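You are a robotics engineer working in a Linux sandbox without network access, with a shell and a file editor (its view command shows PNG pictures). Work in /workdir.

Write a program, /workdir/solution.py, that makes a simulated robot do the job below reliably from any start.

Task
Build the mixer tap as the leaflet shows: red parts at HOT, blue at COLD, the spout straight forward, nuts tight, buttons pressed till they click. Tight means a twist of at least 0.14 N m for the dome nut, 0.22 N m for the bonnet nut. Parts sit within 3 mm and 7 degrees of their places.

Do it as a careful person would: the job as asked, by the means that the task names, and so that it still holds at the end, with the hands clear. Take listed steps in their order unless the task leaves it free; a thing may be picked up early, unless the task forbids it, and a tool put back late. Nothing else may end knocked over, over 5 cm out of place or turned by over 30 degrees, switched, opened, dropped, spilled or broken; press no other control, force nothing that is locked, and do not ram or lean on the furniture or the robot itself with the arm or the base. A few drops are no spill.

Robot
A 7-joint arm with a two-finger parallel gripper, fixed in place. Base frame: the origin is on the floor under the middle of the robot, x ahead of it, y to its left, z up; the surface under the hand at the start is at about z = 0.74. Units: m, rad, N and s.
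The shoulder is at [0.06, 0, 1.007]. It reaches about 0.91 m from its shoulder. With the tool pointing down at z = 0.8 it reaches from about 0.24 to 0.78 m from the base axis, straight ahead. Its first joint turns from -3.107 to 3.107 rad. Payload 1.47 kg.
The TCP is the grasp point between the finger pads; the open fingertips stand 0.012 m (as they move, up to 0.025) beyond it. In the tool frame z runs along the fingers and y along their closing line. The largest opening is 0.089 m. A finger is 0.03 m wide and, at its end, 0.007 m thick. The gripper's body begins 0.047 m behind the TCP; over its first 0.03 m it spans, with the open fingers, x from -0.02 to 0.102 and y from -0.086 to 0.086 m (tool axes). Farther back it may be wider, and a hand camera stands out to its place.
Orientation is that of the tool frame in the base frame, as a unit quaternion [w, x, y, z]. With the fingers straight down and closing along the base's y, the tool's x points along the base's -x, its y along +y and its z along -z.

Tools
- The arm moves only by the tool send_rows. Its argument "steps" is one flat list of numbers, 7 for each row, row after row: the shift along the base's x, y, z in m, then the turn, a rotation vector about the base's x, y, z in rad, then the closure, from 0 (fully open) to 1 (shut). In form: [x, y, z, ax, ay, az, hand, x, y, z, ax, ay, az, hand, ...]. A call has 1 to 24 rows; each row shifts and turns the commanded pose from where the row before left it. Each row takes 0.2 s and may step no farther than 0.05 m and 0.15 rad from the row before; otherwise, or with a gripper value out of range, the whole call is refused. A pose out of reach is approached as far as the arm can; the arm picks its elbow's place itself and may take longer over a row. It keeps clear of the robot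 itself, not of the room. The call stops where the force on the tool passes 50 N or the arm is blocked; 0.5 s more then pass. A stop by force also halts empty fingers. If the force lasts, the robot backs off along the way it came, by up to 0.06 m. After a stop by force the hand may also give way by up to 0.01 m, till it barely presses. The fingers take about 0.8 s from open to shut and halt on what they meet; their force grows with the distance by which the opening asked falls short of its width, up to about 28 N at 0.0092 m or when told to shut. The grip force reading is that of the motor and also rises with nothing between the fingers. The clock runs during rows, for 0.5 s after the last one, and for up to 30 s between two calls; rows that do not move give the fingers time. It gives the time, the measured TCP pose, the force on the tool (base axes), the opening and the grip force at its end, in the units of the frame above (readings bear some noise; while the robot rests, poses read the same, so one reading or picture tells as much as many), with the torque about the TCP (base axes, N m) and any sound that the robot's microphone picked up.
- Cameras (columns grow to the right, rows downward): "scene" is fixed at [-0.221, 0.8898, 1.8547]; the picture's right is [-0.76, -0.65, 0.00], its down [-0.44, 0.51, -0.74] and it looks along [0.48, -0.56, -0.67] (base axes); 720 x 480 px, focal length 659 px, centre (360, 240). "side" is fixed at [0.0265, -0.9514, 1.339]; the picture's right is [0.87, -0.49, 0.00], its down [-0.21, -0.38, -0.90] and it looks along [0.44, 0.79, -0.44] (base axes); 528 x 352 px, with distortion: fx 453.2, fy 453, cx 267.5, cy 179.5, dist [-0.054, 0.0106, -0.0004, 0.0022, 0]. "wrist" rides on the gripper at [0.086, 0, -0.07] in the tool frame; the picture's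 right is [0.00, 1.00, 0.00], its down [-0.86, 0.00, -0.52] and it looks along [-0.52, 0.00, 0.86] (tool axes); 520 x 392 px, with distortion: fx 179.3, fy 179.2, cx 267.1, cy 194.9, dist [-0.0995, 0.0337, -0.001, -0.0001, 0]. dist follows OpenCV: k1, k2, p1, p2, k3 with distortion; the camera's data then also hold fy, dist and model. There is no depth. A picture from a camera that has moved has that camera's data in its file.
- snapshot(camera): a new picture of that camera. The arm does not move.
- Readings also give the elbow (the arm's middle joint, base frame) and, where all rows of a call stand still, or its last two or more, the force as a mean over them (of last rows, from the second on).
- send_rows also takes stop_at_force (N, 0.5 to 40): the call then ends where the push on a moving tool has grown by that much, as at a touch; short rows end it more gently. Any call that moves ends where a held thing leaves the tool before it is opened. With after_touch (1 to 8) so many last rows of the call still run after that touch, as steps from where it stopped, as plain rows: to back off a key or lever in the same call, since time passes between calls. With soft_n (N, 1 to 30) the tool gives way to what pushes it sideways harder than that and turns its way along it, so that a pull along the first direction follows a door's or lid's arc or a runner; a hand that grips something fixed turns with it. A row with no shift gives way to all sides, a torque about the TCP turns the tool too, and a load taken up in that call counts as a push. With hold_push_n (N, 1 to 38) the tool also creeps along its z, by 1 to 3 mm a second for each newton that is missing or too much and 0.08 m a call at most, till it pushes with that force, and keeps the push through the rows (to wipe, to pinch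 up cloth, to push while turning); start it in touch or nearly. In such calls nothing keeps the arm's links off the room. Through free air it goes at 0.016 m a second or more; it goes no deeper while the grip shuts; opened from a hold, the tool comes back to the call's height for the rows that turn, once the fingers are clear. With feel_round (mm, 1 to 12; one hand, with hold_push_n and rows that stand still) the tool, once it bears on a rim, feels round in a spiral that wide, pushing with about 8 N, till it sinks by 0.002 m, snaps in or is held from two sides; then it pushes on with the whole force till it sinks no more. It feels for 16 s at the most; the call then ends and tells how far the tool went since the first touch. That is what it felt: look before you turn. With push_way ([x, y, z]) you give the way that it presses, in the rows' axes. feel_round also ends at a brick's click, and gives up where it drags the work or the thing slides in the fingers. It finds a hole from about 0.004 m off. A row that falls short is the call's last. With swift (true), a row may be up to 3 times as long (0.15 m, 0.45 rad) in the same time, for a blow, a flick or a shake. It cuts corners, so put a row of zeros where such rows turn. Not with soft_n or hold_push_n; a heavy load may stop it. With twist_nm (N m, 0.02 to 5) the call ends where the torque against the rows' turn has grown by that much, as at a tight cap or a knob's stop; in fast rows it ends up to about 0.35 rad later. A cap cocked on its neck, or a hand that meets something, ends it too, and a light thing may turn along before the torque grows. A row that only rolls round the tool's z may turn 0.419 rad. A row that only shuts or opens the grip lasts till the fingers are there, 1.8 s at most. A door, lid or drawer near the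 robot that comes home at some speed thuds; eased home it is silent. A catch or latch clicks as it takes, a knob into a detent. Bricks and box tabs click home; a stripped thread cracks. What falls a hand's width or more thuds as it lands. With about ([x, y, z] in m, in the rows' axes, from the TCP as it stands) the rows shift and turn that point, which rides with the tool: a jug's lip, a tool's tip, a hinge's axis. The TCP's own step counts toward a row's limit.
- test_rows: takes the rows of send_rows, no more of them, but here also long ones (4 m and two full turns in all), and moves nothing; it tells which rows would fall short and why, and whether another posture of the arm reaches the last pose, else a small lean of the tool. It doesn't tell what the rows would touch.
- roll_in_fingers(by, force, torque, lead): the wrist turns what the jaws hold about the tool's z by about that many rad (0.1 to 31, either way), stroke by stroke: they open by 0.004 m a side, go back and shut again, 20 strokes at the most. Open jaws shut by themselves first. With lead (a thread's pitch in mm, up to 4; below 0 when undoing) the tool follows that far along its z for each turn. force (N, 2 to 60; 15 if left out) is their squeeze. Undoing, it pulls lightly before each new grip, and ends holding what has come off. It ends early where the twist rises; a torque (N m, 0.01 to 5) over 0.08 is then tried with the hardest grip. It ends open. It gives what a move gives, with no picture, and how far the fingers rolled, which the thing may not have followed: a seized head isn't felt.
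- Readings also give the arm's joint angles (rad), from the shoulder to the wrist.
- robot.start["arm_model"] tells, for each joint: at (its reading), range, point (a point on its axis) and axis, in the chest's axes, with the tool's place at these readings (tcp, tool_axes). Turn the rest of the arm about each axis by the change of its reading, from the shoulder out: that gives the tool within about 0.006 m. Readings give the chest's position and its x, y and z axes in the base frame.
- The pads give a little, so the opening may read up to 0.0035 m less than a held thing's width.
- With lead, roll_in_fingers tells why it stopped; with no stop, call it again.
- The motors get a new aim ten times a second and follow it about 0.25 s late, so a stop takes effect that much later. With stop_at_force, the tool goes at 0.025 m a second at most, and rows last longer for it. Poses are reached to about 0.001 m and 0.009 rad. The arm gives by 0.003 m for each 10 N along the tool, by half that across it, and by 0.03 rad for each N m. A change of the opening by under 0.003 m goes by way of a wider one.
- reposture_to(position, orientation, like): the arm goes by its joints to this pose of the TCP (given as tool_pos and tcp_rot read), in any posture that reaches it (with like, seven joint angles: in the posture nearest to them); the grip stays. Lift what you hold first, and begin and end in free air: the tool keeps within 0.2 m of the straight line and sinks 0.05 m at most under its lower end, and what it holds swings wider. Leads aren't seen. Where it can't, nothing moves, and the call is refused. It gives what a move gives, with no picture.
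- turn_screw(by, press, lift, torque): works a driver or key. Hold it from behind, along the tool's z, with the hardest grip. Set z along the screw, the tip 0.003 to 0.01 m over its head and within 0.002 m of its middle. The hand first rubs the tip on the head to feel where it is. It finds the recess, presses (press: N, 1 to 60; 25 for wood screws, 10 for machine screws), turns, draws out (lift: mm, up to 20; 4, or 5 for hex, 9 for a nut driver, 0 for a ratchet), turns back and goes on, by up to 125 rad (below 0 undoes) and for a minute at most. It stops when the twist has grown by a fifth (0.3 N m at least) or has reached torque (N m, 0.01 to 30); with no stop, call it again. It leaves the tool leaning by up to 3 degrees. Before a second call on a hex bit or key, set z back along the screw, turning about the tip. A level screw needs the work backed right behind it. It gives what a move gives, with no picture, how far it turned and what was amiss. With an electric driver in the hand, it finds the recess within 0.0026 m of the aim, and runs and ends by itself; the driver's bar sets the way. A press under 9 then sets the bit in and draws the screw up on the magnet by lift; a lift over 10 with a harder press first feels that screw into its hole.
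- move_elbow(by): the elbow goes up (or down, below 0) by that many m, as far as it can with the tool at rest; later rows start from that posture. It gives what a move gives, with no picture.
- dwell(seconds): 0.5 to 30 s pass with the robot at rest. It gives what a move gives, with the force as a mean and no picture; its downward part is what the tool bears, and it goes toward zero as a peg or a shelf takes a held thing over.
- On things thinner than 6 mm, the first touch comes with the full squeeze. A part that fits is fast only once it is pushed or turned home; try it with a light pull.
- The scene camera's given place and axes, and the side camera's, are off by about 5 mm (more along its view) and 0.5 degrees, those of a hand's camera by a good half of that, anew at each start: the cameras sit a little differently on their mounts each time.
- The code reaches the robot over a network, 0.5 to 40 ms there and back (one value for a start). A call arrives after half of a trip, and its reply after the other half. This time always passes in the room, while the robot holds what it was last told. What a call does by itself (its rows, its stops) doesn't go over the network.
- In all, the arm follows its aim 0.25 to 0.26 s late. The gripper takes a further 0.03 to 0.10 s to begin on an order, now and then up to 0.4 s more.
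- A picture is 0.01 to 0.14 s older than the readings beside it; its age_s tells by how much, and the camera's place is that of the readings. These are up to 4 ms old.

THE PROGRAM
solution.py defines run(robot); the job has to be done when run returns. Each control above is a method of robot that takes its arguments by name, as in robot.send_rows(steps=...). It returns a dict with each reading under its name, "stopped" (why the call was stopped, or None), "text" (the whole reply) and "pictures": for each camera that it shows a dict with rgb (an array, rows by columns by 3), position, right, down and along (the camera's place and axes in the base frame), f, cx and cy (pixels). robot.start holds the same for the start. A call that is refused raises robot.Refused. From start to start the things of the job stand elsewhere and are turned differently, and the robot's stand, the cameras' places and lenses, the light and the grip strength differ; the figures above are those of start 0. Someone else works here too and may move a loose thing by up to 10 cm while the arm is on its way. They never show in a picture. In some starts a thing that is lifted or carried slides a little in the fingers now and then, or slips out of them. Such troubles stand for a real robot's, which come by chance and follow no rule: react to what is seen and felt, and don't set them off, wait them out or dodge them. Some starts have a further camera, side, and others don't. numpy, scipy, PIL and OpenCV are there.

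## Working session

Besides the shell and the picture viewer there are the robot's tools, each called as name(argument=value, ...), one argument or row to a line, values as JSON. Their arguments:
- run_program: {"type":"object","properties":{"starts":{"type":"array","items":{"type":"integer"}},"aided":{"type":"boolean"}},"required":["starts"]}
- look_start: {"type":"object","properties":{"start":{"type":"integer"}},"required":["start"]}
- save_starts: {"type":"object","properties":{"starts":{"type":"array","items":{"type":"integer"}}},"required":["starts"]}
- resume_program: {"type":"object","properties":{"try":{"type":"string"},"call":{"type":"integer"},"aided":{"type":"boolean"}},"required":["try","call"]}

Start 0 reads:
time: 0.0
tool_pos: [0.4375, -0.1507, 1.1476]
tcp_rot: [0.0, 0.0, 1.0, 0.0]
ft_force: [-0.1, -0.5, -0.6]
moment: [0.01, -0.01, 0.0]
opening: 0.0885
grasp_force: 0.0
joint angles: [-0.764, -0.222, 0.325, 1.742, 0.07, 1.609, 2.697]
elbow: [0.0586, 0.0264, 1.307]
chest position: [-0.0, 0.0001, 1.007]
chest axes: [[1.0, 0.0004, 0.0], [-0.0004, 1.0, 0.0], [0.0, 0.0, 1.0]]
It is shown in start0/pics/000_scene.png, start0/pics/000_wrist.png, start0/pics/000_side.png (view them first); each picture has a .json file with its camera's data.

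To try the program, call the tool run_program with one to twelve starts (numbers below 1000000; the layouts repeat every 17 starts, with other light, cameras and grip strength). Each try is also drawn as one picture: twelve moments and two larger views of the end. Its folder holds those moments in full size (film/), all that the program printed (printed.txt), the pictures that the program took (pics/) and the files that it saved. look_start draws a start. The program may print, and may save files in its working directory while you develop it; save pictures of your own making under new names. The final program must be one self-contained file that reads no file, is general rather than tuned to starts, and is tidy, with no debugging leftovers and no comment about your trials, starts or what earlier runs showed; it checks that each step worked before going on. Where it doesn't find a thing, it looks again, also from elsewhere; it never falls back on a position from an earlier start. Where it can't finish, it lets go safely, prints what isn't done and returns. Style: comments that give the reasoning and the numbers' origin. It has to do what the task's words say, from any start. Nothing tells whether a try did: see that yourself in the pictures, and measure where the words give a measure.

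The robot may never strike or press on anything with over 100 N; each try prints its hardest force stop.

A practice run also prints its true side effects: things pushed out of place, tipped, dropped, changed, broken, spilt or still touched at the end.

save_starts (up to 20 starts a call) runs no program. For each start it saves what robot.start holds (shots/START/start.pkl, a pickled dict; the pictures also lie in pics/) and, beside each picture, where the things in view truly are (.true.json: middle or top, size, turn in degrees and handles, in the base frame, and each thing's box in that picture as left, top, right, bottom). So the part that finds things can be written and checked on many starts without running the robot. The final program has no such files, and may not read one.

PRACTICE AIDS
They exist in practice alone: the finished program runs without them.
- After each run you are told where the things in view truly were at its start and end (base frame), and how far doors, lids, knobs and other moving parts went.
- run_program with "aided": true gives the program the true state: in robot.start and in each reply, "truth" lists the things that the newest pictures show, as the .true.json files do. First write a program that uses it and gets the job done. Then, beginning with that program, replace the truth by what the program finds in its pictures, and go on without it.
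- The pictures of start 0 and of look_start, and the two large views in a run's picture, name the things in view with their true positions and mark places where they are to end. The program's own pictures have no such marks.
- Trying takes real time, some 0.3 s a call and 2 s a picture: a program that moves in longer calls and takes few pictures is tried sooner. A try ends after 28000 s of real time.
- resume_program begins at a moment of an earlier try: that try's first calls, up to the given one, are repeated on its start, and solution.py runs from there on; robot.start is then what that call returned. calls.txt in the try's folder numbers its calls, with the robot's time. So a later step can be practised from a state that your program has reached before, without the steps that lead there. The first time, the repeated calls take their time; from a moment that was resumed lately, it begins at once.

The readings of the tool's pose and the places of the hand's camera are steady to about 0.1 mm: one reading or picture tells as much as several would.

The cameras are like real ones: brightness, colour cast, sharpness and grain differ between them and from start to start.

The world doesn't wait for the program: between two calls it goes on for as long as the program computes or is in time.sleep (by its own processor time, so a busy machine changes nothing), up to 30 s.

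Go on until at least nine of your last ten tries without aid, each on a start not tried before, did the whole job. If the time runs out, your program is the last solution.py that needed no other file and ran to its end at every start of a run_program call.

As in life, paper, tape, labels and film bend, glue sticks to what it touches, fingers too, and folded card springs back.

```bash
cd /workdir; ls -laR . | head -50; cat start0/pics/*.json; nproc; free -g; python3 -V; pip list 2>/dev/null
```

```text
.:
total 16
drwxr-xr-x  4 agent agent 4096 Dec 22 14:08 .
drwxr-xr-x 22 root  root  4096 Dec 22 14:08 ..
drwxr-xr-x  2 agent agent 4096 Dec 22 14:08 pics
drwxr-xr-x  3 agent agent 4096 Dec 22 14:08 start0

./pics:
total 8
drwxr-xr-x 2 agent agent 4096 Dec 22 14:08 .
drwxr-xr-x 4 agent agent 4096 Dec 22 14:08 ..

./start0:
total 12
drwxr-xr-x 3 agent agent 4096 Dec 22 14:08 .
drwxr-xr-x 4 agent agent 4096 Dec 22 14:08 ..
drwxr-xr-x 2 agent agent 4096 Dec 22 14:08 pics

./start0/pics:
total 1024
drwxr-xr-x 2 agent agent   4096 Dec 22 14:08 .
drwxr-xr-x 3 agent agent   4096 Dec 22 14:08 ..
-rw-r--r-- 1 agent agent    198 Jan  1  1970 000_scene.json
-rw-r--r-- 1 agent agent 488227 Jan  1  1970 000_scene.png
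-rw-r--r-- 1 agent agent    273 Jan  1  1970 000_side.json
-rw-r--r-- 1 agent agent 257899 Jan  1  1970 000_side.png
-rw-r--r-- 1 agent agent    273 Jan  1  1970 000_wrist.json
-rw-r--r-- 1 agent agent 274846 Jan  1  1970 000_wrist.png
{"position": [-0.221, 0.8898, 1.8547], "right": [-0.7574, -0.6529, 0.0], "down": [-0.4381, 0.5082, -0.7415], "along": [0.4841, -0.5616, -0.671], "f": 659.4, "cx": 360.0, "cy": 240.0, "age_s": 0.028}{"position": [0.0265, -0.9514, 1.339], "right": [0.8738, -0.4863, 0.0], "down": [-0.2119, -0.3808, -0.9], "along": [0.4377, 0.7865, -0.4358], "f": 453.2, "cx": 267.5, "cy": 179.5, "fy": 453.0, "dist": [-0.054, 0.0106, -0.0004, 0.0022, 0], "model": "radial", "age_s": 0.028}{"position": [0.3512, -0.151, 1.217], "right": [-0.0008, 1.0, 0.0004], "down": [0.8565, 0.0004, 0.5163], "along": [0.5163, 0.0009, -0.8565], "f": 179.3, "cx": 267.1, "cy": 194.9, "fy": 179.2, "dist": [-0.0995, 0.0337, -0.001, -0.0001, 0], "model": "radial", "age_s": 0.037}2
               total        used        free      shared  buff/cache   available
Mem:               3           0           3           0           0           3
Swap:              0           0           0
Python 3.13.15
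```

View /workdir/start0/pics/000_scene.png

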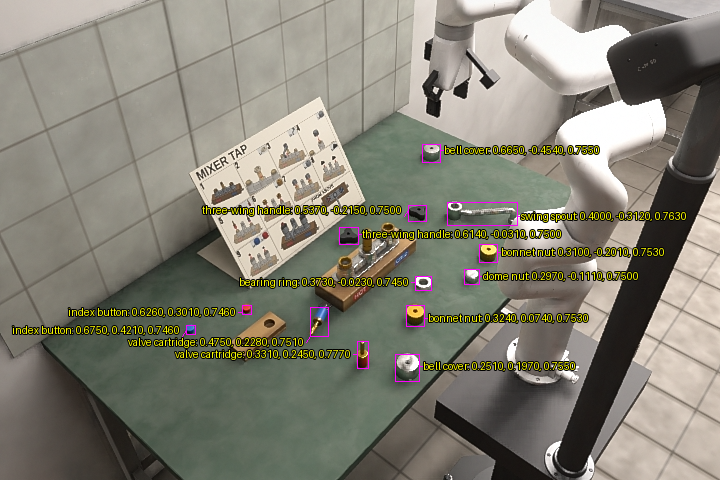

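View /workdir/start0/pics/000_wrist.png

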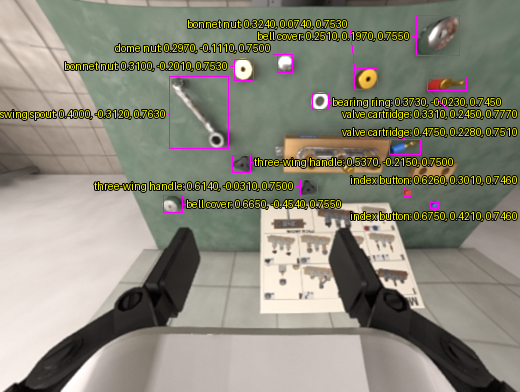

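View /workdir/start0/pics/000_side.png

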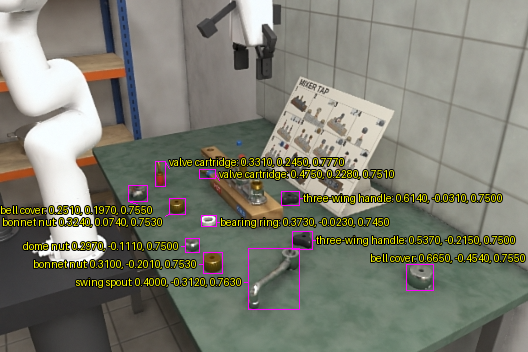

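save_starts(
  starts=[0,1,2,3,4,5,6,7,8,9,10,11,12,13,14,15,16],
)

```text
shots/0: start.pkl, pics/000_scene.true.json, pics/000_wrist.true.json, pics/000_side.true.json
shots/1: start.pkl, pics/000_scene.true.json, pics/000_wrist.true.json, pics/000_side.true.json
shots/2: start.pkl, pics/000_scene.true.json, pics/000_wrist.true.json, pics/000_side.true.json
shots/3: start.pkl, pics/000_scene.true.json, pics/000_wrist.true.json, pics/000_side.true.json
shots/4: start.pkl, pics/000_scene.true.json, pics/000_wrist.true.json, pics/000_side.true.json
shots/5: start.pkl, pics/000_scene.true.json, pics/000_wrist.true.json, pics/000_side.true.json
shots/6: start.pkl, pics/000_scene.true.json, pics/000_wrist.true.json, pics/000_side.true.json
shots/7: start.pkl, pics/000_scene.true.json, pics/000_wrist.true.json, pics/000_side.true.json
shots/8: start.pkl, pics/000_scene.true.json, pics/000_wrist.true.json, pics/000_side.true.json
shots/9: start.pkl, pics/000_scene.true.json, pics/000_wrist.true.json, pics/000_side.true.json
shots/10: start.pkl, pics/000_scene.true.json, pics/000_wrist.true.json, pics/000_side.true.json
shots/11: start.pkl, pics/000_scene.true.json, pics/000_wrist.true.json, pics/000_side.true.json
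shots/12: start.pkl, pics/000_scene.true.json, pics/000_wrist.true.json, pics/000_side.true.json
shots/13: start.pkl, pics/000_scene.true.json, pics/000_wrist.true.json, pics/000_side.true.json
shots/14: start.pkl, pics/000_scene.true.json, pics/000_wrist.true.json, pics/000_side.true.json
shots/15: start.pkl, pics/000_scene.true.json, pics/000_wrist.true.json, pics/000_side.true.json
shots/16: start.pkl, pics/000_scene.true.json, pics/000_wrist.true.json, pics/000_side.true.json
```

```bash
cd /workdir; ls -R shots | head -40; cat shots/0/pics/*scene*.true.json; python3 -c "
import numpy, scipy, cv2, PIL; print(numpy.__version__, scipy.__version__, cv2.__version__, PIL.__version__)
import pickle
d=pickle.load(open('shots/0/start.pkl','rb'))
for k,v in d.items():
    if k!='pictures': print(k, v)
for k,v in d['pictures'].items(): print(k, {a:(b if a!='rgb' else b.shape) for a,b in v.items()})
"; which gcc g++ cc; python3 -c "import torch"; python3 -c "import sklearn"; python3 -c "import matplotlib"; python3 -c "import numba"
```

```text
shots:
0
1
10
11
12
13
14
15
16
2
3
4
5
6
7
8
9

shots/0:
pics
start.pkl

shots/0/pics:
000_scene.json
000_scene.png
000_scene.true.json
000_side.json
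000_side.png
000_side.true.json
000_wrist.json
000_wrist.png
000_wrist.true.json

shots/1:
pics
start.pkl

shots/1/pics:
000_scene.json
{"time_s": 0.0, "things": [{"name": "bearing ring", "centre": [0.373, -0.023, 0.745], "size": [0.037, 0.037, 0.01], "yaw": -122.0, "tilt": 0, "foot_top_z": [0.74, 0.75], "box": [415, 276, 431, 290]}, {"name": "swing spout", "centre": [0.4, -0.312, 0.763], "size": [0.037, 0.179, 0.047], "yaw": -59.0, "tilt": 0, "foot_top_z": [0.74, 0.787], "box": [447, 202, 517, 225]}, {"name": "valve cartridge", "centre": [0.331, 0.245, 0.777], "size": [0.022, 0.022, 0.074], "yaw": 58.0, "tilt": 0, "foot_top_z": [0.74, 0.814], "box": [357, 341, 368, 368]}, {"name": "bell cover", "centre": [0.251, 0.197, 0.755], "size": [0.049, 0.049, 0.03], "yaw": -134.0, "tilt": 0, "foot_top_z": [0.74, 0.77], "box": [395, 354, 419, 381]}, {"name": "three-wing handle", "centre": [0.537, -0.215, 0.75], "size": [0.043, 0.049, 0.02], "yaw": 34.0, "tilt": 0, "foot_top_z": [0.74, 0.76], "box": [408, 205, 426, 221]}, {"name": "valve cartridge", "centre": [0.475, 0.228, 0.751], "size": [0.022, 0.022, 0.074], "yaw": 22.0, "tilt": 90, "foot_top_z": [0.736, 0.766], "box": [310, 307, 328, 336]}, {"name": "bell cover", "centre": [0.665, -0.454, 0.755], "size": [0.049, 0.049, 0.03], "yaw": 13.0, "tilt": 0, "foot_top_z": [0.74, 0.77], "box": [422, 144, 440, 162]}, {"name": "three-wing handle", "centre": [0.614, -0.031, 0.75], "size": [0.043, 0.049, 0.02], "yaw": -46.0, "tilt": 0, "foot_top_z": [0.74, 0.76], "box": [339, 227, 358, 244]}, {"name": "dome nut", "centre": [0.297, -0.111, 0.75], "size": [0.032, 0.032, 0.021], "yaw": -69.0, "tilt": 0, "foot_top_z": [0.74, 0.761], "box": [464, 269, 479, 284]}, {"name": "bonnet nut", "centre": [0.324, 0.074, 0.753], "size": [0.039, 0.039, 0.026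], "yaw": -176.0, "tilt": 0, "foot_top_z": [0.74, 0.766], "box": [406, 305, 424, 326]}, {"name": "index button", "centre": [0.626, 0.301, 0.746], "size": [0.018, 0.018, 0.012], "yaw": 144.0, "tilt": 0, "foot_top_z": [0.74, 0.752], "box": [242, 305, 251, 314]}, {"name": "bonnet nut", "centre": [0.31, -0.201, 0.753], "size": [0.039, 0.039, 0.026], "yaw": -142.0, "tilt": 0, "foot_top_z": [0.74, 0.766], "box": [479, 244, 497, 262]}, {"name": "index button", "centre": [0.675, 0.421, 0.746], "size": [0.018, 0.018, 0.012], "yaw": 32.0, "tilt": 0, "foot_top_z": [0.74, 0.752], "box": [186, 325, 195, 334]}]}2.3.5 1.16.1 4.12.0 12.3.0
stopped None
text time: 0.0
tool_pos: [0.4375, -0.1507, 1.1476]
tcp_rot: [0.0, 0.0, 1.0, 0.0]
ft_force: [-0.1, -0.5, -0.6]
moment: [0.01, -0.01, 0.0]
opening: 0.0885
grasp_force: 0.0
joint angles: [-0.764, -0.222, 0.325, 1.742, 0.07, 1.609, 2.697]
elbow: [0.0586, 0.0264, 1.307]
chest position: [-0.0, 0.0001, 1.007]
chest axes: [[1.0, 0.0004, 0.0], [-0.0004, 1.0, 0.0], [0.0, 0.0, 1.0]]
time 0.0
tool_pos [0.4375, -0.1507, 1.1476]
tcp_rot [0.0, 0.0, 1.0, 0.0]
ft_force [-0.1, -0.5, -0.6]
moment [0.01, -0.01, 0.0]
opening 0.0885
grasp_force 0.0
joint angles [-0.764, -0.222, 0.325, 1.742, 0.07, 1.609, 2.697]
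elbow [0.0586, 0.0264, 1.307]
chest position [-0.0, 0.0001, 1.007]
chest axes [[1.0, 0.0004, 0.0], [-0.0004, 1.0, 0.0], [0.0, 0.0, 1.0]]
arm_model {'at': [-0.76445, -0.22113, 0.32446, 1.74201, 0.06999, 1.60954, 2.69653], 'range': [[-3.05433, 3.05433], [-2.02458, 2.05949], [-3.05433, 3.05433], [-0.05236, 3.15905], [-3.05433, 3.05433], [-1.65806, 3.10669], [-3.05433, 3.05433]], 'point': [[0.06, 0.0, 0.0], [0.06, 0.0, 0.0], [0.0136, 0.0445, 0.2859], [0.0602, 0.023, 0.2968], [0.3689, -0.1181, 0.3873], [0.3689, -0.1181, 0.3873], [0.4375, -0.1507, 0.2903]], 'axis': [[0.0, 0.0, 1.0], [0.6921, 0.7218, 0.0], [-0.1583, 0.1518, 0.9757], [0.4315, 0.8994, -0.0699], [0.9021, -0.4298, 0.0386], [0.4301, 0.9028, 0.0], [-0.0001, 0.0, -1.0]], 'slides': [False, False, False, False, False, False, False], 'tcp': [0.4375, -0.1507, 0.1405], 'tool_axes': [[-1.0, -0.0004, 0.0001], [-0.0004, 1.0, 0.0], [-0.0001, 0.0, -1.0]]}
scene {'position': array([-0.221 ,  0.8898,  1.8547]), 'right': array([-0.7574, -0.6529,  0.    ]), 'down': array([-0.4381,  0.5082, -0.7415]), 'along': array([ 0.4841, -0.5616, -0.671 ]), 'f': 659.4, 'cx': 360.0, 'cy': 240.0, 'age_s': 0.028, 'rgb': (480, 720, 3)}
wrist {'position': array([ 0.3512, -0.151 ,  1.217 ]), 'right': array([-8.e-04,  1.e+00,  4.e-04]), 'down': array([8.565e-01, 4.000e-04, 5.163e-01]), 'along': array([ 0.5163,  0.0009, -0.8565]), 'f': 179.3, 'cx': 267.1, 'cy': 194.9, 'fy': 179.2, 'dist': array([-0.0995,  0.0337, -0.001 , -0.0001,  0.    ]), 'model': 'radial', 'age_s': 0.037, 'rgb': (392, 520, 3)}
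side {'position': array([ 0.0265, -0.9514,  1.339 ]), 'right': array([ 0.8738, -0.4863,  0.    ]), 'down': array([-0.2119, -0.3808, -0.9   ]), 'along': array([ 0.4377,  0.7865, -0.4358]), 'f': 453.2, 'cx': 267.5, 'cy': 179.5, 'fy': 453.0, 'dist': array([-0.054 ,  0.0106, -0.0004,  0.0022,  0.    ]), 'model': 'radial', 'age_s': 0.028, 'rgb': (352, 528, 3)}which: no gcc in (/usr/local/sbin:/usr/local/bin:/usr/sbin:/usr/bin:/sbin:/bin)
which: no g++ in (/usr/local/sbin:/usr/local/bin:/usr/sbin:/usr/bin:/sbin:/bin)
which: no cc in (/usr/local/sbin:/usr/local/bin:/usr/sbin:/usr/bin:/sbin:/bin)
Traceback (most recent call last):
  File "<string>", line 1, in <module>
    import torch
ModuleNotFoundError: No module named 'torch'
Traceback (most recent call last):
  File "<string>", line 1, in <module>
    import sklearn
ModuleNotFoundError: No module named 'sklearn'
Traceback (most recent call last):
  File "<string>", line 1, in <module>
    import matplotlib
ModuleNotFoundError: No module named 'matplotlib'
Traceback (most recent call last):
  File "<string>", line 1, in <module>
    import numba
ModuleNotFoundError: No module named 'numba'
```

```bash
cd /workdir; mkdir -p w; cat > w/mont.py <<'E'
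import pickle, numpy as np, cv2, sys
def mont(ims, cols):
    h=max(i.shape[0] for i in ims); w=max(i.shape[1] for i in ims)
    rows=(len(ims)+cols-1)//cols
    M=np.zeros((rows*h,cols*w,3),np.uint8)
    for k,i in enumerate(ims):
        M[k//cols*h:k//cols*h+i.shape[0],k%cols*w:k%cols*w+i.shape[1]]=i
    return M
if __name__=='__main__':
    D=[pickle.load(open(f'shots/{s}/start.pkl','rb')) for s in range(17)]
    for g in range(0,17,6):
        cv2.imwrite(f'w/m_scene{g}.png',mont([d['pictures']['scene']['rgb'][...,::-1] for d in D[g:g+6]],2))
    cv2.imwrite('w/m_wrist.png',mont([d['pictures']['wrist']['rgb'][...,::-1] for d in D[:9]],3))
    cv2.imwrite('w/m_wrist2.png',mont([d['pictures']['wrist']['rgb'][...,::-1] for d in D[9:]],3))
    for s,d in enumerate(D):
        print(s,d['tool_pos'],d['tcp_rot'],d['chest position'],d['joint angles'],{k:(np.round(v['position'],2).tolist(),v['f'],v['rgb'].shape) for k,v in d['pictures'].items()})
E
python3 w/mont.py
```

```text
0 [0.4375, -0.1507, 1.1476] [0.0, 0.0, 1.0, 0.0] [-0.0, 0.0001, 1.007] [-0.764, -0.222, 0.325, 1.742, 0.07, 1.609, 2.697] {'scene': ([-0.22, 0.89, 1.85], 659.4, (480, 720, 3)), 'wrist': ([0.35, -0.15, 1.22], 179.3, (392, 520, 3)), 'side': ([0.03, -0.95, 1.34], 453.2, (352, 528, 3))}
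1 [0.3538, 0.1479, 1.0748] [0.0, 0.0, 1.0, 0.0] [0.0, -0.0, 1.007] [1.072, -0.578, -0.443, 2.199, -0.237, 1.478, -2.426] {'scene': ([-0.24, 0.51, 1.68], 651.7, (480, 720, 3)), 'wrist': ([0.27, 0.15, 1.14], 179.3, (392, 520, 3)), 'side': ([0.42, -0.65, 1.36], 406.0, (352, 528, 3))}
2 [0.1982, 0.466, 1.1011] [0.0, 0.0, 1.0, 0.0] [0.0, 0.0, 1.0068] [1.272, 0.035, 0.01, 1.616, 0.0, 1.491, -1.859] {'scene': ([0.25, 0.8, 1.5], 530.1, (480, 720, 3)), 'wrist': ([0.11, 0.47, 1.17], 179.3, (392, 520, 3)), 'side': ([0.03, -0.88, 1.16], 453.2, (352, 528, 3))}
3 [0.3951, 0.241, 1.1298] [0.0, 0.0, 1.0, 0.0] [0.0, -0.0, 1.0071] [0.805, -0.204, -0.155, 1.787, -0.031, 1.555, -2.491] {'scene': ([-0.13, -0.67, 1.84], 659.4, (480, 720, 3)), 'wrist': ([0.31, 0.24, 1.2], 179.3, (392, 520, 3)), 'side': ([0.25, 0.89, 1.3], 354.5, (352, 528, 3))}
4 [0.3739, -0.1176, 1.0691] [0.0, 0.0, 1.0, 0.0] [0.0, 0.0001, 1.007] [-1.485, -0.78, 0.756, 2.175, 0.503, 1.588, 2.257] {'scene': ([0.12, -0.91, 1.66], 529.8, (480, 720, 3)), 'wrist': ([0.29, -0.12, 1.14], 179.3, (392, 520, 3)), 'side': ([0.16, 0.65, 1.17], 417.7, (352, 528, 3))}
5 [0.3135, 0.4162, 1.1461] [0.0, 0.001, 1.0, 0.0] [-0.0001, 0.0, 1.007] [0.995, 0.073, 0.031, 1.438, -0.002, 1.628, -2.115] {'scene': ([-0.39, 0.66, 1.49], 658.5, (480, 720, 3)), 'wrist': ([0.23, 0.42, 1.22], 179.3, (392, 520, 3)), 'side': ([0.52, -0.63, 1.21], 453.2, (352, 528, 3))}
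6 [0.3623, -0.1963, 1.1419] [0.0, 0.0, 1.0, 0.0] [-0.0001, 0.0001, 1.007] [-0.597, -0.365, 0.016, 1.901, 0.005, 1.606, 2.56] {'scene': ([0.57, 0.25, 1.69], 543.8, (480, 720, 3)), 'wrist': ([0.28, -0.2, 1.21], 179.3, (392, 520, 3)), 'side': ([-0.34, -0.81, 1.14], 390.1, (352, 528, 3))}
7 [0.4152, -0.114, 1.0693] [0.0, 0.0, 1.0, 0.0] [-0.0, -0.0, 1.0069] [-1.712, -0.831, 0.929, 2.058, 0.635, 1.648, 2.218] {'scene': ([-0.05, 0.67, 1.54], 629.0, (480, 720, 3)), 'wrist': ([0.33, -0.11, 1.14], 179.3, (392, 520, 3)), 'side': ([-0.48, 0.99, 1.22], 453.2, (352, 528, 3))}
8 [0.387, 0.0626, 1.0871] [0.0, 0.0, 1.0, 0.0] [-0.0, 0.0, 1.0067] [1.358, -0.798, -0.749, 2.122, -0.511, 1.651, -2.405] {'scene': ([-0.18, 0.61, 1.49], 579.7, (480, 720, 3)), 'wrist': ([0.3, 0.06, 1.16], 179.3, (392, 520, 3)), 'side': ([0.02, -0.84, 1.18], 438.0, (352, 528, 3))}
9 [0.4045, 0.3488, 1.0593] [0.0, 0.0, 1.0, 0.0] [0.0002, 0.0001, 1.0069] [0.754, 0.037, 0.04, 1.735, -0.002, 1.372, -2.349] {'scene': ([0.19, -0.59, 1.63], 659.4, (480, 720, 3)), 'wrist': ([0.32, 0.35, 1.13], 179.3, (392, 520, 3)), 'side': ([0.03, -1.12, 1.4], 453.2, (352, 528, 3))}
10 [0.022, 0.5328, 1.0997] [-0.001, 0.0, 1.0, 0.0] [0.0001, -0.0, 1.0071] [1.611, 0.211, 0.035, 1.398, -0.005, 1.532, -1.496] {'scene': ([0.61, -0.33, 1.62], 619.3, (480, 720, 3)), 'wrist': ([-0.06, 0.53, 1.17], 179.3, (392, 520, 3)), 'side': ([-0.61, 0.6, 1.25], 453.2, (352, 528, 3))}
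11 [0.3883, 0.0516, 1.0532] [0.0, 0.0, 1.0, 0.0] [0.0001, 0.0, 1.007] [1.306, -0.822, -0.78, 2.225, -0.541, 1.569, -2.428] {'scene': ([-0.1, 0.45, 1.69], 560.6, (480, 720, 3)), 'wrist': ([0.3, 0.05, 1.12], 179.3, (392, 520, 3)), 'side': ([-0.37, 0.65, 1.17], 402.4, (352, 528, 3))}
12 [-0.0679, 0.3954, 1.1117] [0.0, 0.0, 1.0, 0.0] [0.0001, 0.0001, 1.0069] [1.878, -0.202, 0.005, 1.841, 0.002, 1.503, -1.258] {'scene': ([0.46, -0.29, 1.79], 588.6, (480, 720, 3)), 'wrist': ([-0.15, 0.4, 1.18], 179.3, (392, 520, 3)), 'side': ([-0.61, 0.51, 1.29], 393.9, (352, 528, 3))}
13 [0.4056, -0.2229, 1.099] [0.0, 0.0, 1.0, 0.0] [0.0, 0.0, 1.0068] [-0.726, -0.225, 0.133, 1.897, 0.03, 1.468, 2.541] {'scene': ([0.35, 0.79, 1.43], 538.4, (480, 720, 3)), 'wrist': ([0.32, -0.22, 1.17], 179.3, (392, 520, 3)), 'side': ([-0.06, -0.86, 1.12], 447.8, (352, 528, 3))}
14 [0.4648, 0.0699, 1.0544] [0.0, 0.0, 1.0, 0.0] [-0.0001, -0.0001, 1.0071] [1.55, -0.623, -1.049, 2.002, -0.532, 1.496, -2.503] {'scene': ([0.17, 0.68, 1.63], 544.8, (480, 720, 3)), 'wrist': ([0.38, 0.07, 1.12], 179.3, (392, 520, 3)), 'side': ([0.38, 1.03, 1.15], 374.5, (352, 528, 3))}
15 [0.3144, 0.3674, 1.0782] [0.0, 0.0, 1.0, 0.0] [-0.0001, -0.0, 1.0071] [0.942, -0.108, 0.021, 1.843, 0.002, 1.408, -2.178] {'scene': ([0.46, -0.26, 1.69], 590.0, (480, 720, 3)), 'wrist': ([0.23, 0.37, 1.15], 179.3, (392, 520, 3)), 'side': ([-0.9, 0.63, 1.14], 453.2, (352, 528, 3))}
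16 [0.1058, 0.3569, 1.0696] [0.0, -0.001, 1.0, 0.0] [0.0001, 0.0001, 1.0071] [1.436, -0.403, 0.005, 2.142, 0.002, 1.403, -1.702] {'scene': ([0.12, 0.94, 1.46], 536.9, (480, 720, 3)), 'wrist': ([0.02, 0.36, 1.14], 179.3, (392, 520, 3)), 'side': ([0.2, -0.87, 1.21], 438.5, (352, 528, 3))}
```

View /workdir/w/m_scene0.png

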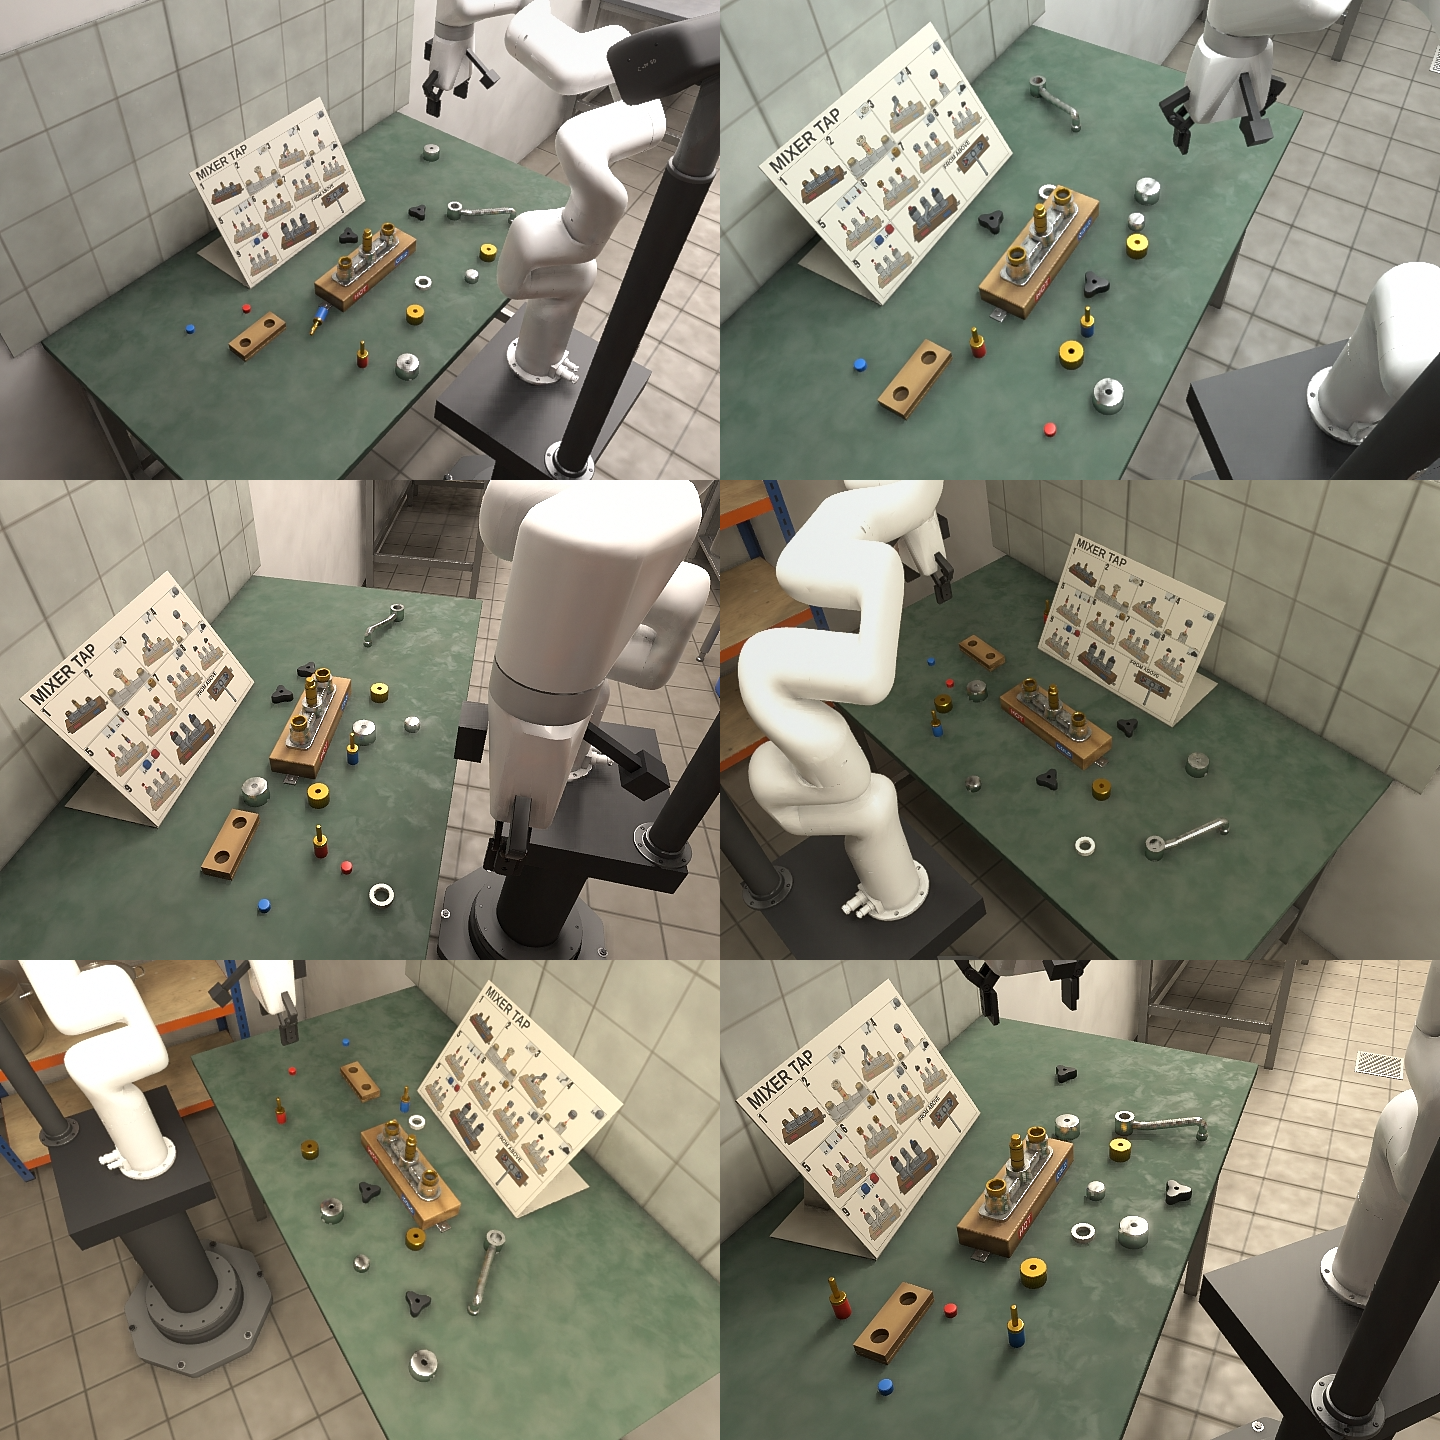

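look_start(
  start=1,
)

```text
time: 0.0
tool_pos: [0.3538, 0.1479, 1.0748]
tcp_rot: [0.0, 0.0, 1.0, 0.0]
ft_force: [-0.1, -0.3, -1.0]
moment: [0.01, -0.03, 0.0]
opening: 0.0889
grasp_force: 0.0
joint angles: [1.072, -0.578, -0.443, 2.199, -0.237, 1.478, -2.426]
elbow: [0.0239, -0.1172, 1.2783]
chest position: [0.0, -0.0, 1.007]
chest axes: [[1.0, 0.0, 0.0], [0.0, 1.0, 0.0], [0.0, 0.0, 1.0]]
pictures: runs/002_start1/pics/000_scene.png, runs/002_start1/pics/000_wrist.png, runs/002_start1/pics/000_side.png
```

View /workdir/w/m_scene6.png

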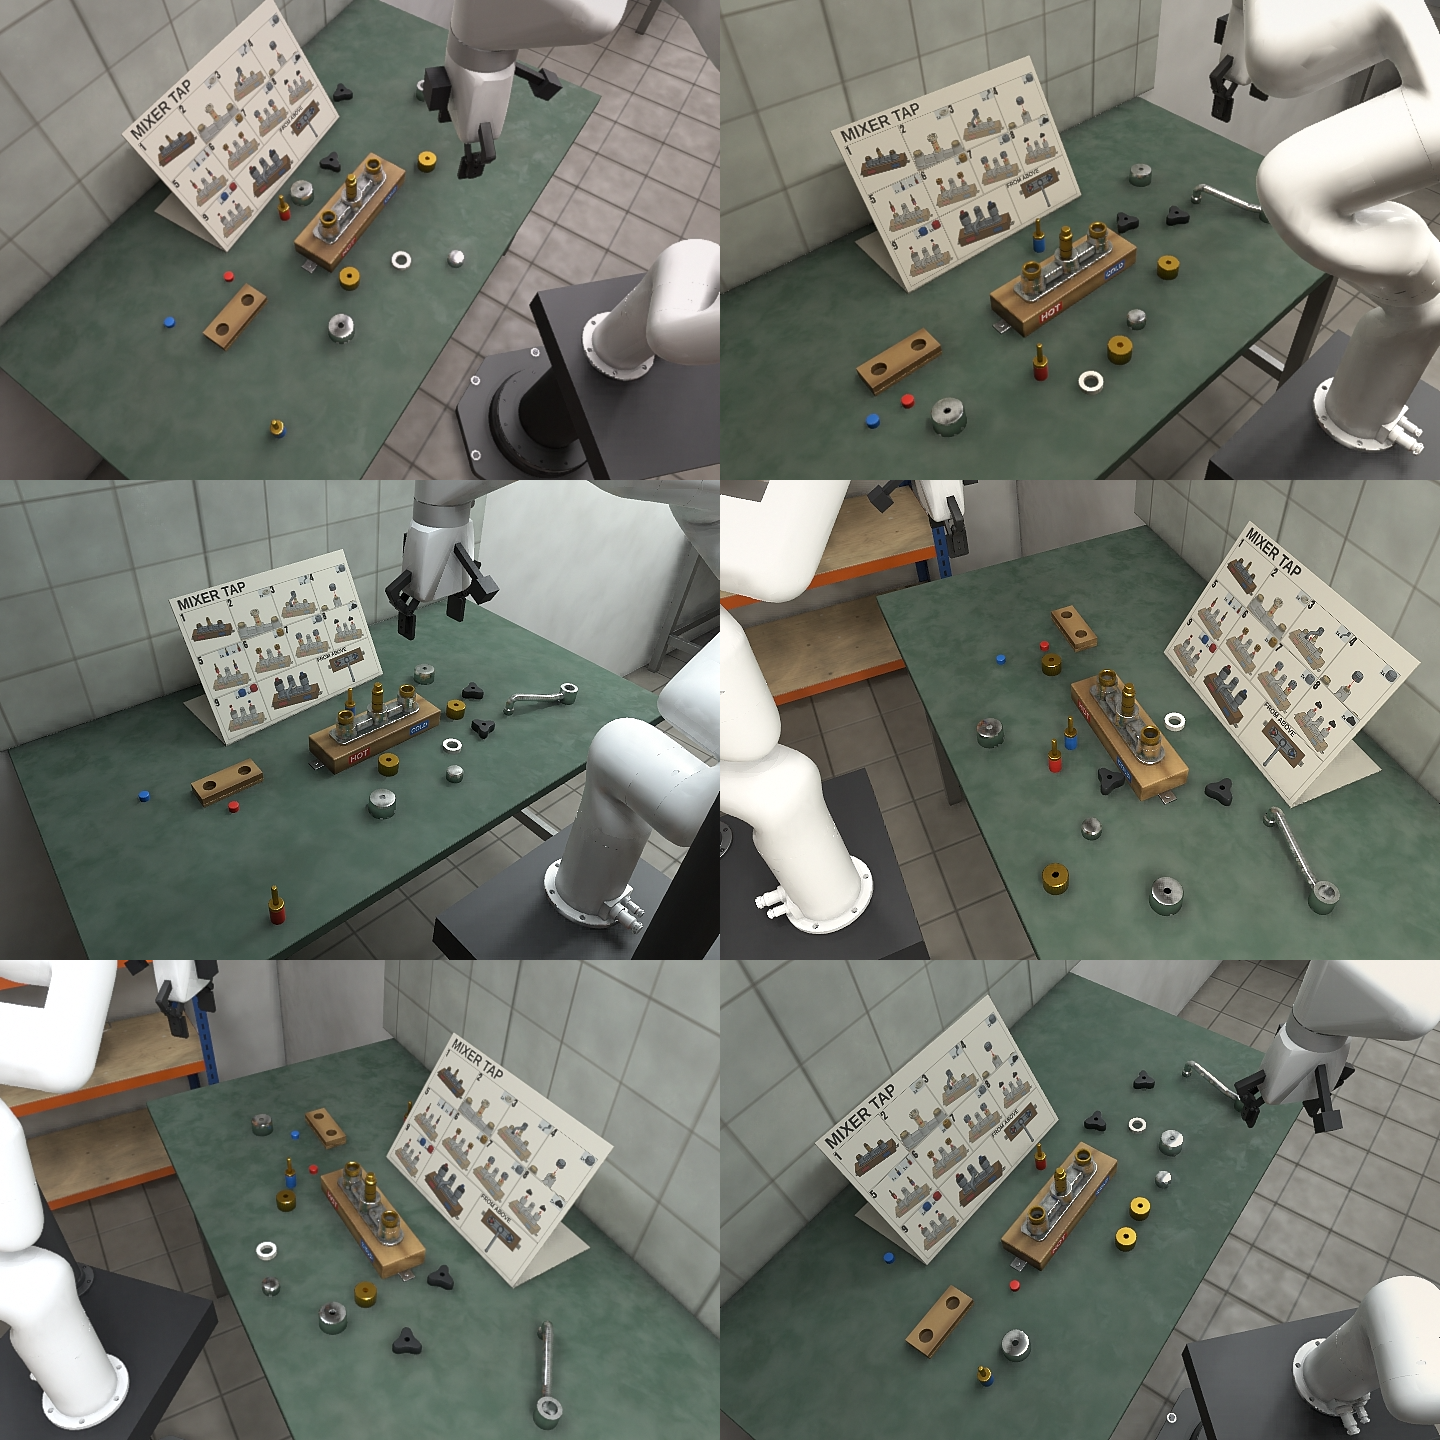

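View /workdir/w/m_scene12.png

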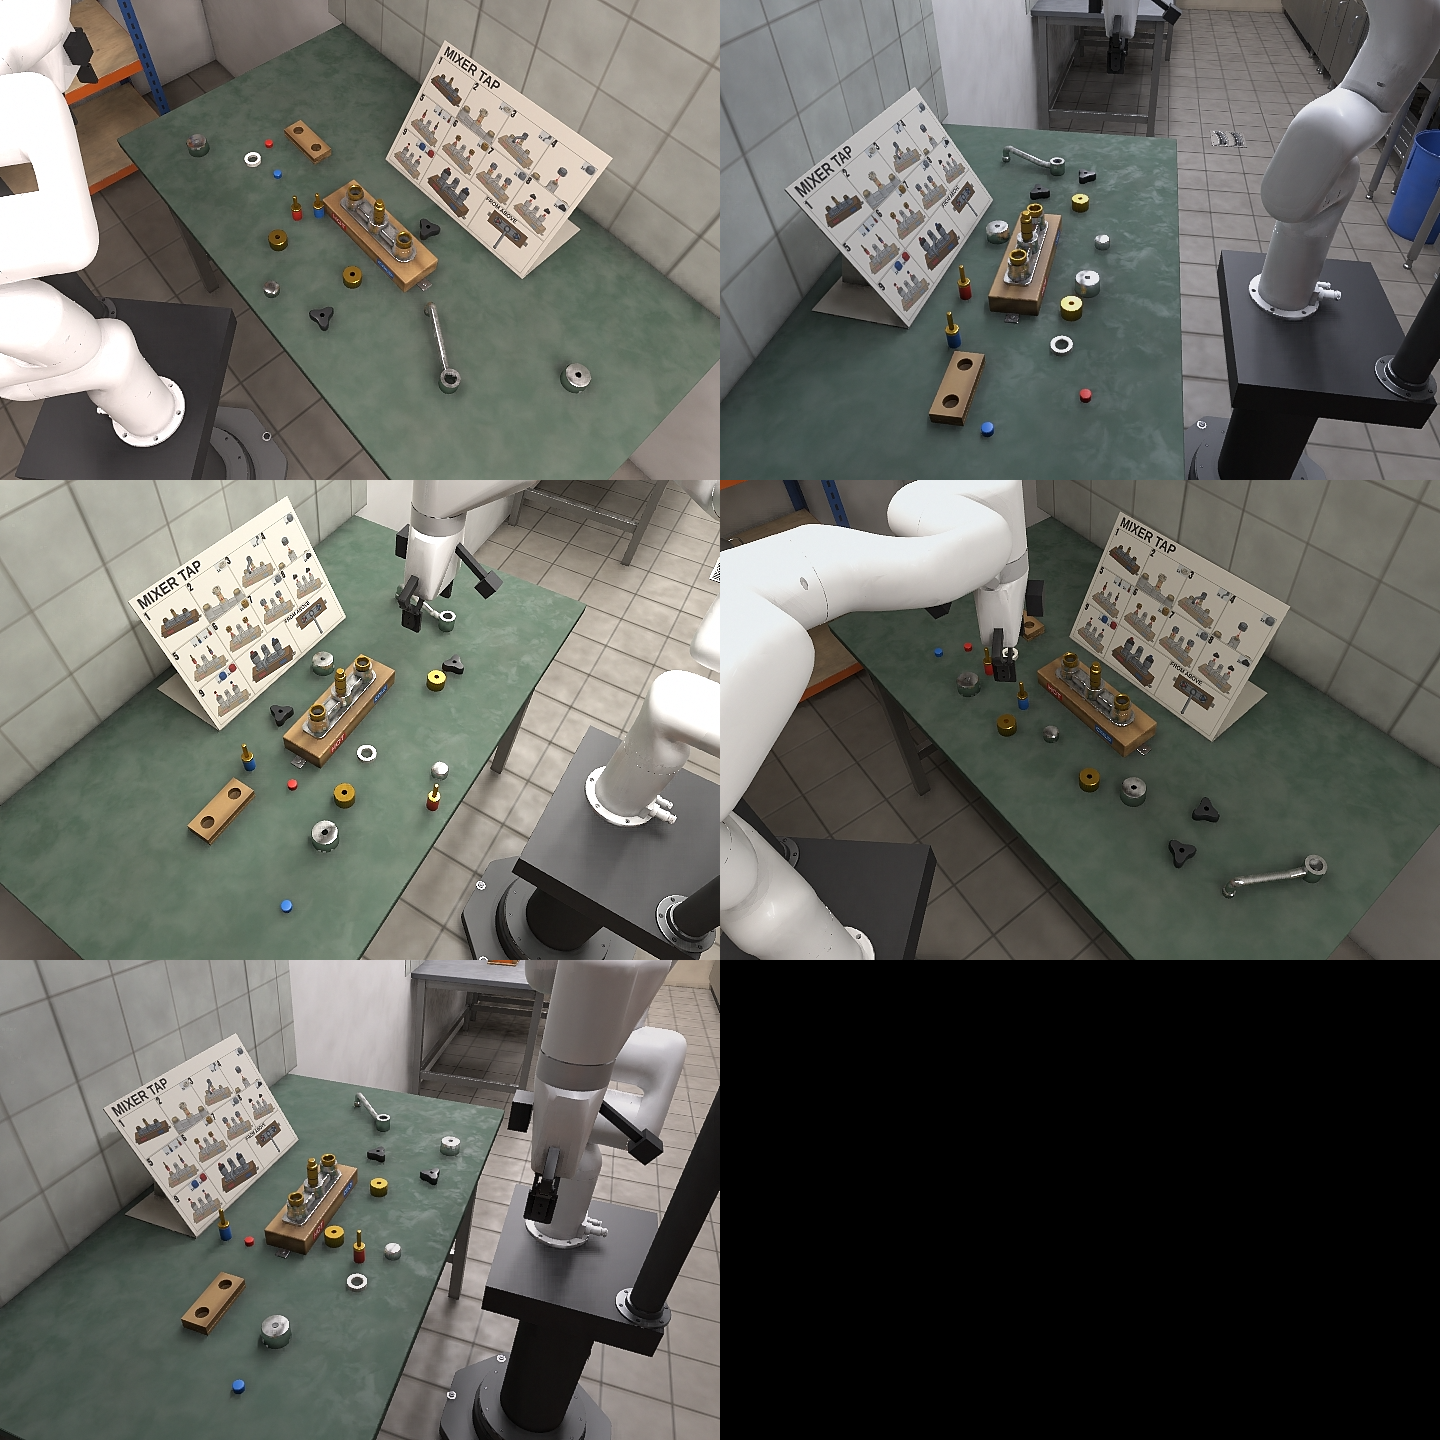

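```bash
cd /workdir; cat > w/tr.py <<'E'
import json,glob
def truth(s):
    T={}
    for f in glob.glob(f'shots/{s}/pics/*.true.json'):
        for t in json.load(open(f))['things']:
            T[(t['name'],tuple(t['centre']))]=t
    return sorted(T.values(),key=lambda t:t['name'])
if __name__=='__main__':
  for s in range(17):
    T=truth(s)
    print(s,len(T),'; '.join(f"{t['name'].split()[0][:4]} {t['centre'][0]:.2f},{t['centre'][1]:.2f}"+(f" TILT{t['tilt']} z{t['centre'][2]}" if t['tilt'] else '') for t in T))
E
python3 w/tr.py
```

```text
0 13 bear 0.37,-0.02; bell 0.25,0.20; bell 0.67,-0.45; bonn 0.32,0.07; bonn 0.31,-0.20; dome 0.30,-0.11; inde 0.63,0.30; inde 0.68,0.42; swin 0.40,-0.31; thre 0.54,-0.21; thre 0.61,-0.03; valv 0.33,0.24; valv 0.47,0.23 TILT90 z0.751
1 13 bear 0.61,0.33; bell 0.17,0.35; bell 0.56,0.14; bonn 0.26,0.38; bonn 0.43,0.21; dome 0.49,0.19; inde 0.15,0.45; inde 0.34,0.71; swin 0.86,0.25; thre 0.38,0.31; thre 0.56,0.45; valv 0.31,0.52; valv 0.30,0.34
2 13 bear 0.33,0.37; bell 0.60,0.23; bell 0.44,0.03; bonn 0.48,0.21; bonn 0.44,-0.10; dome 0.35,-0.02; inde 0.40,0.34; inde 0.50,0.43; swin 0.49,-0.37; thre 0.65,-0.04; thre 0.63,-0.15; valv 0.45,0.32; valv 0.45,0.10
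3 13 bear 0.37,-0.19; bell 0.50,0.29; bell 0.68,-0.23; bonn 0.41,0.31; bonn 0.49,-0.12; dome 0.32,0.08; inde 0.47,0.36; inde 0.49,0.46; swin 0.52,-0.33; thre 0.43,-0.03; thre 0.66,-0.04; valv 0.81,0.37; valv 0.35,0.26
4 14 bear 0.65,-0.19; bell 0.36,-0.33; bell 0.36,-0.69; bonn 0.39,-0.16; bonn 0.48,-0.47; cart 0.59,-0.01; dome 0.36,-0.47; inde 0.46,0.11; inde 0.64,0.15; swin 0.56,-0.60; thre 0.45,-0.33; thre 0.41,-0.58; valv 0.37,-0.03; valv 0.65,-0.14
5 13 bear 0.31,0.35; bell 0.28,0.28; bell 0.59,0.26; bonn 0.26,0.45; bonn 0.48,0.20; dome 0.40,0.29; inde 0.24,0.58; inde 0.15,0.69; swin 0.51,0.10; thre 0.34,0.16; thre 0.78,0.18; valv 0.30,0.73; valv 0.16,0.52
6 13 bear 0.41,-0.24; bell 0.55,-0.12; bell 0.57,-0.43; bonn 0.51,-0.22; bonn 0.30,-0.47; dome 0.30,-0.22; inde 0.74,-0.27; inde 0.85,-0.19; swin 0.19,-0.63; thre 0.50,-0.50; thre 0.44,-0.71; valv 0.62,-0.39; valv 0.68,0.04
7 13 bear 0.36,0.25; bell 0.46,0.44; bell 0.68,-0.21; bonn 0.38,0.17; bonn 0.45,-0.03; dome 0.40,0.10; inde 0.53,0.47; inde 0.53,0.53; swin 0.48,-0.27; thre 0.54,-0.15; thre 0.60,-0.07; valv 0.43,0.29; valv 0.66,0.10
8 13 bear 0.43,-0.07; bell 0.38,0.14; bell 0.66,-0.20; bonn 0.46,0.07; bonn 0.51,-0.16; dome 0.37,-0.02; inde 0.54,0.36; inde 0.65,0.48; swin 0.43,-0.33; thre 0.44,-0.16; thre 0.54,-0.24; valv 0.30,0.41; valv 0.64,0.03
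9 14 bear 0.70,0.07; bell 0.38,0.19; bell 0.50,-0.23; bonn 0.56,0.30; bonn 0.37,-0.13; cart 0.65,0.39; dome 0.46,-0.07; inde 0.57,0.37; inde 0.47,0.37; swin 0.71,-0.26; thre 0.53,0.01; thre 0.68,-0.10; valv 0.46,0.07; valv 0.50,0.11
10 14 bear 0.21,0.35; bell 0.04,0.69; bell 0.38,0.24; bonn 0.19,0.48; bonn 0.42,0.30; cart 0.18,0.73; dome 0.25,0.27; inde 0.20,0.59; inde 0.12,0.69; swin 0.73,0.25; thre 0.54,0.38; thre 0.51,0.23; valv 0.36,0.81; valv 0.18,0.54
11 13 bear 0.64,0.18; bell 0.22,0.50; bell 0.58,0.12; bonn 0.38,0.27; bonn 0.43,0.23; dome 0.49,0.16; inde 0.33,0.49; inde 0.43,0.71; swin 0.71,-0.02; thre 0.66,0.26; thre 0.76,0.14; valv 0.58,0.40; valv 0.17,0.56
12 13 bear 0.13,0.60; bell -0.00,0.62; bell 0.82,0.13; bonn 0.23,0.38; bonn 0.40,0.30; dome 0.24,0.26; inde 0.16,0.65; inde 0.20,0.56; swin 0.57,0.17; thre 0.35,0.20; thre 0.55,0.44; valv 0.26,0.45; valv 0.30,0.46
13 13 bear 0.45,0.18; bell 0.43,0.03; bell 0.64,-0.11; bonn 0.45,0.10; bonn 0.48,-0.25; dome 0.41,-0.11; inde 0.40,0.28; inde 0.53,0.35; swin 0.62,-0.42; thre 0.47,-0.38; thre 0.57,-0.28; valv 0.65,0.08; valv 0.63,0.20
14 13 bear 0.50,0.19; bell 0.46,0.38; bell 0.71,0.05; bonn 0.48,0.29; bonn 0.48,-0.05; dome 0.36,0.14; inde 0.58,0.33; inde 0.44,0.51; swin 0.62,-0.23; thre 0.70,0.21; thre 0.47,-0.12; valv 0.34,0.21; valv 0.67,0.34
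15 13 bear 0.24,0.69; bell 0.17,0.59; bell 0.52,0.34; bonn 0.26,0.48; bonn 0.44,0.36; dome 0.35,0.47; inde 0.14,0.71; inde 0.08,0.69; swin 0.76,0.18; thre 0.60,0.22; thre 0.66,0.30; valv 0.20,0.64; valv 0.29,0.55
16 13 bear 0.38,0.30; bell 0.46,0.46; bell 0.34,-0.22; bonn 0.47,0.20; bonn 0.45,0.01; dome 0.35,0.20; inde 0.63,0.27; inde 0.47,0.57; swin 0.59,-0.31; thre 0.35,-0.08; thre 0.50,-0.12; valv 0.40,0.24; valv 0.68,0.28
```

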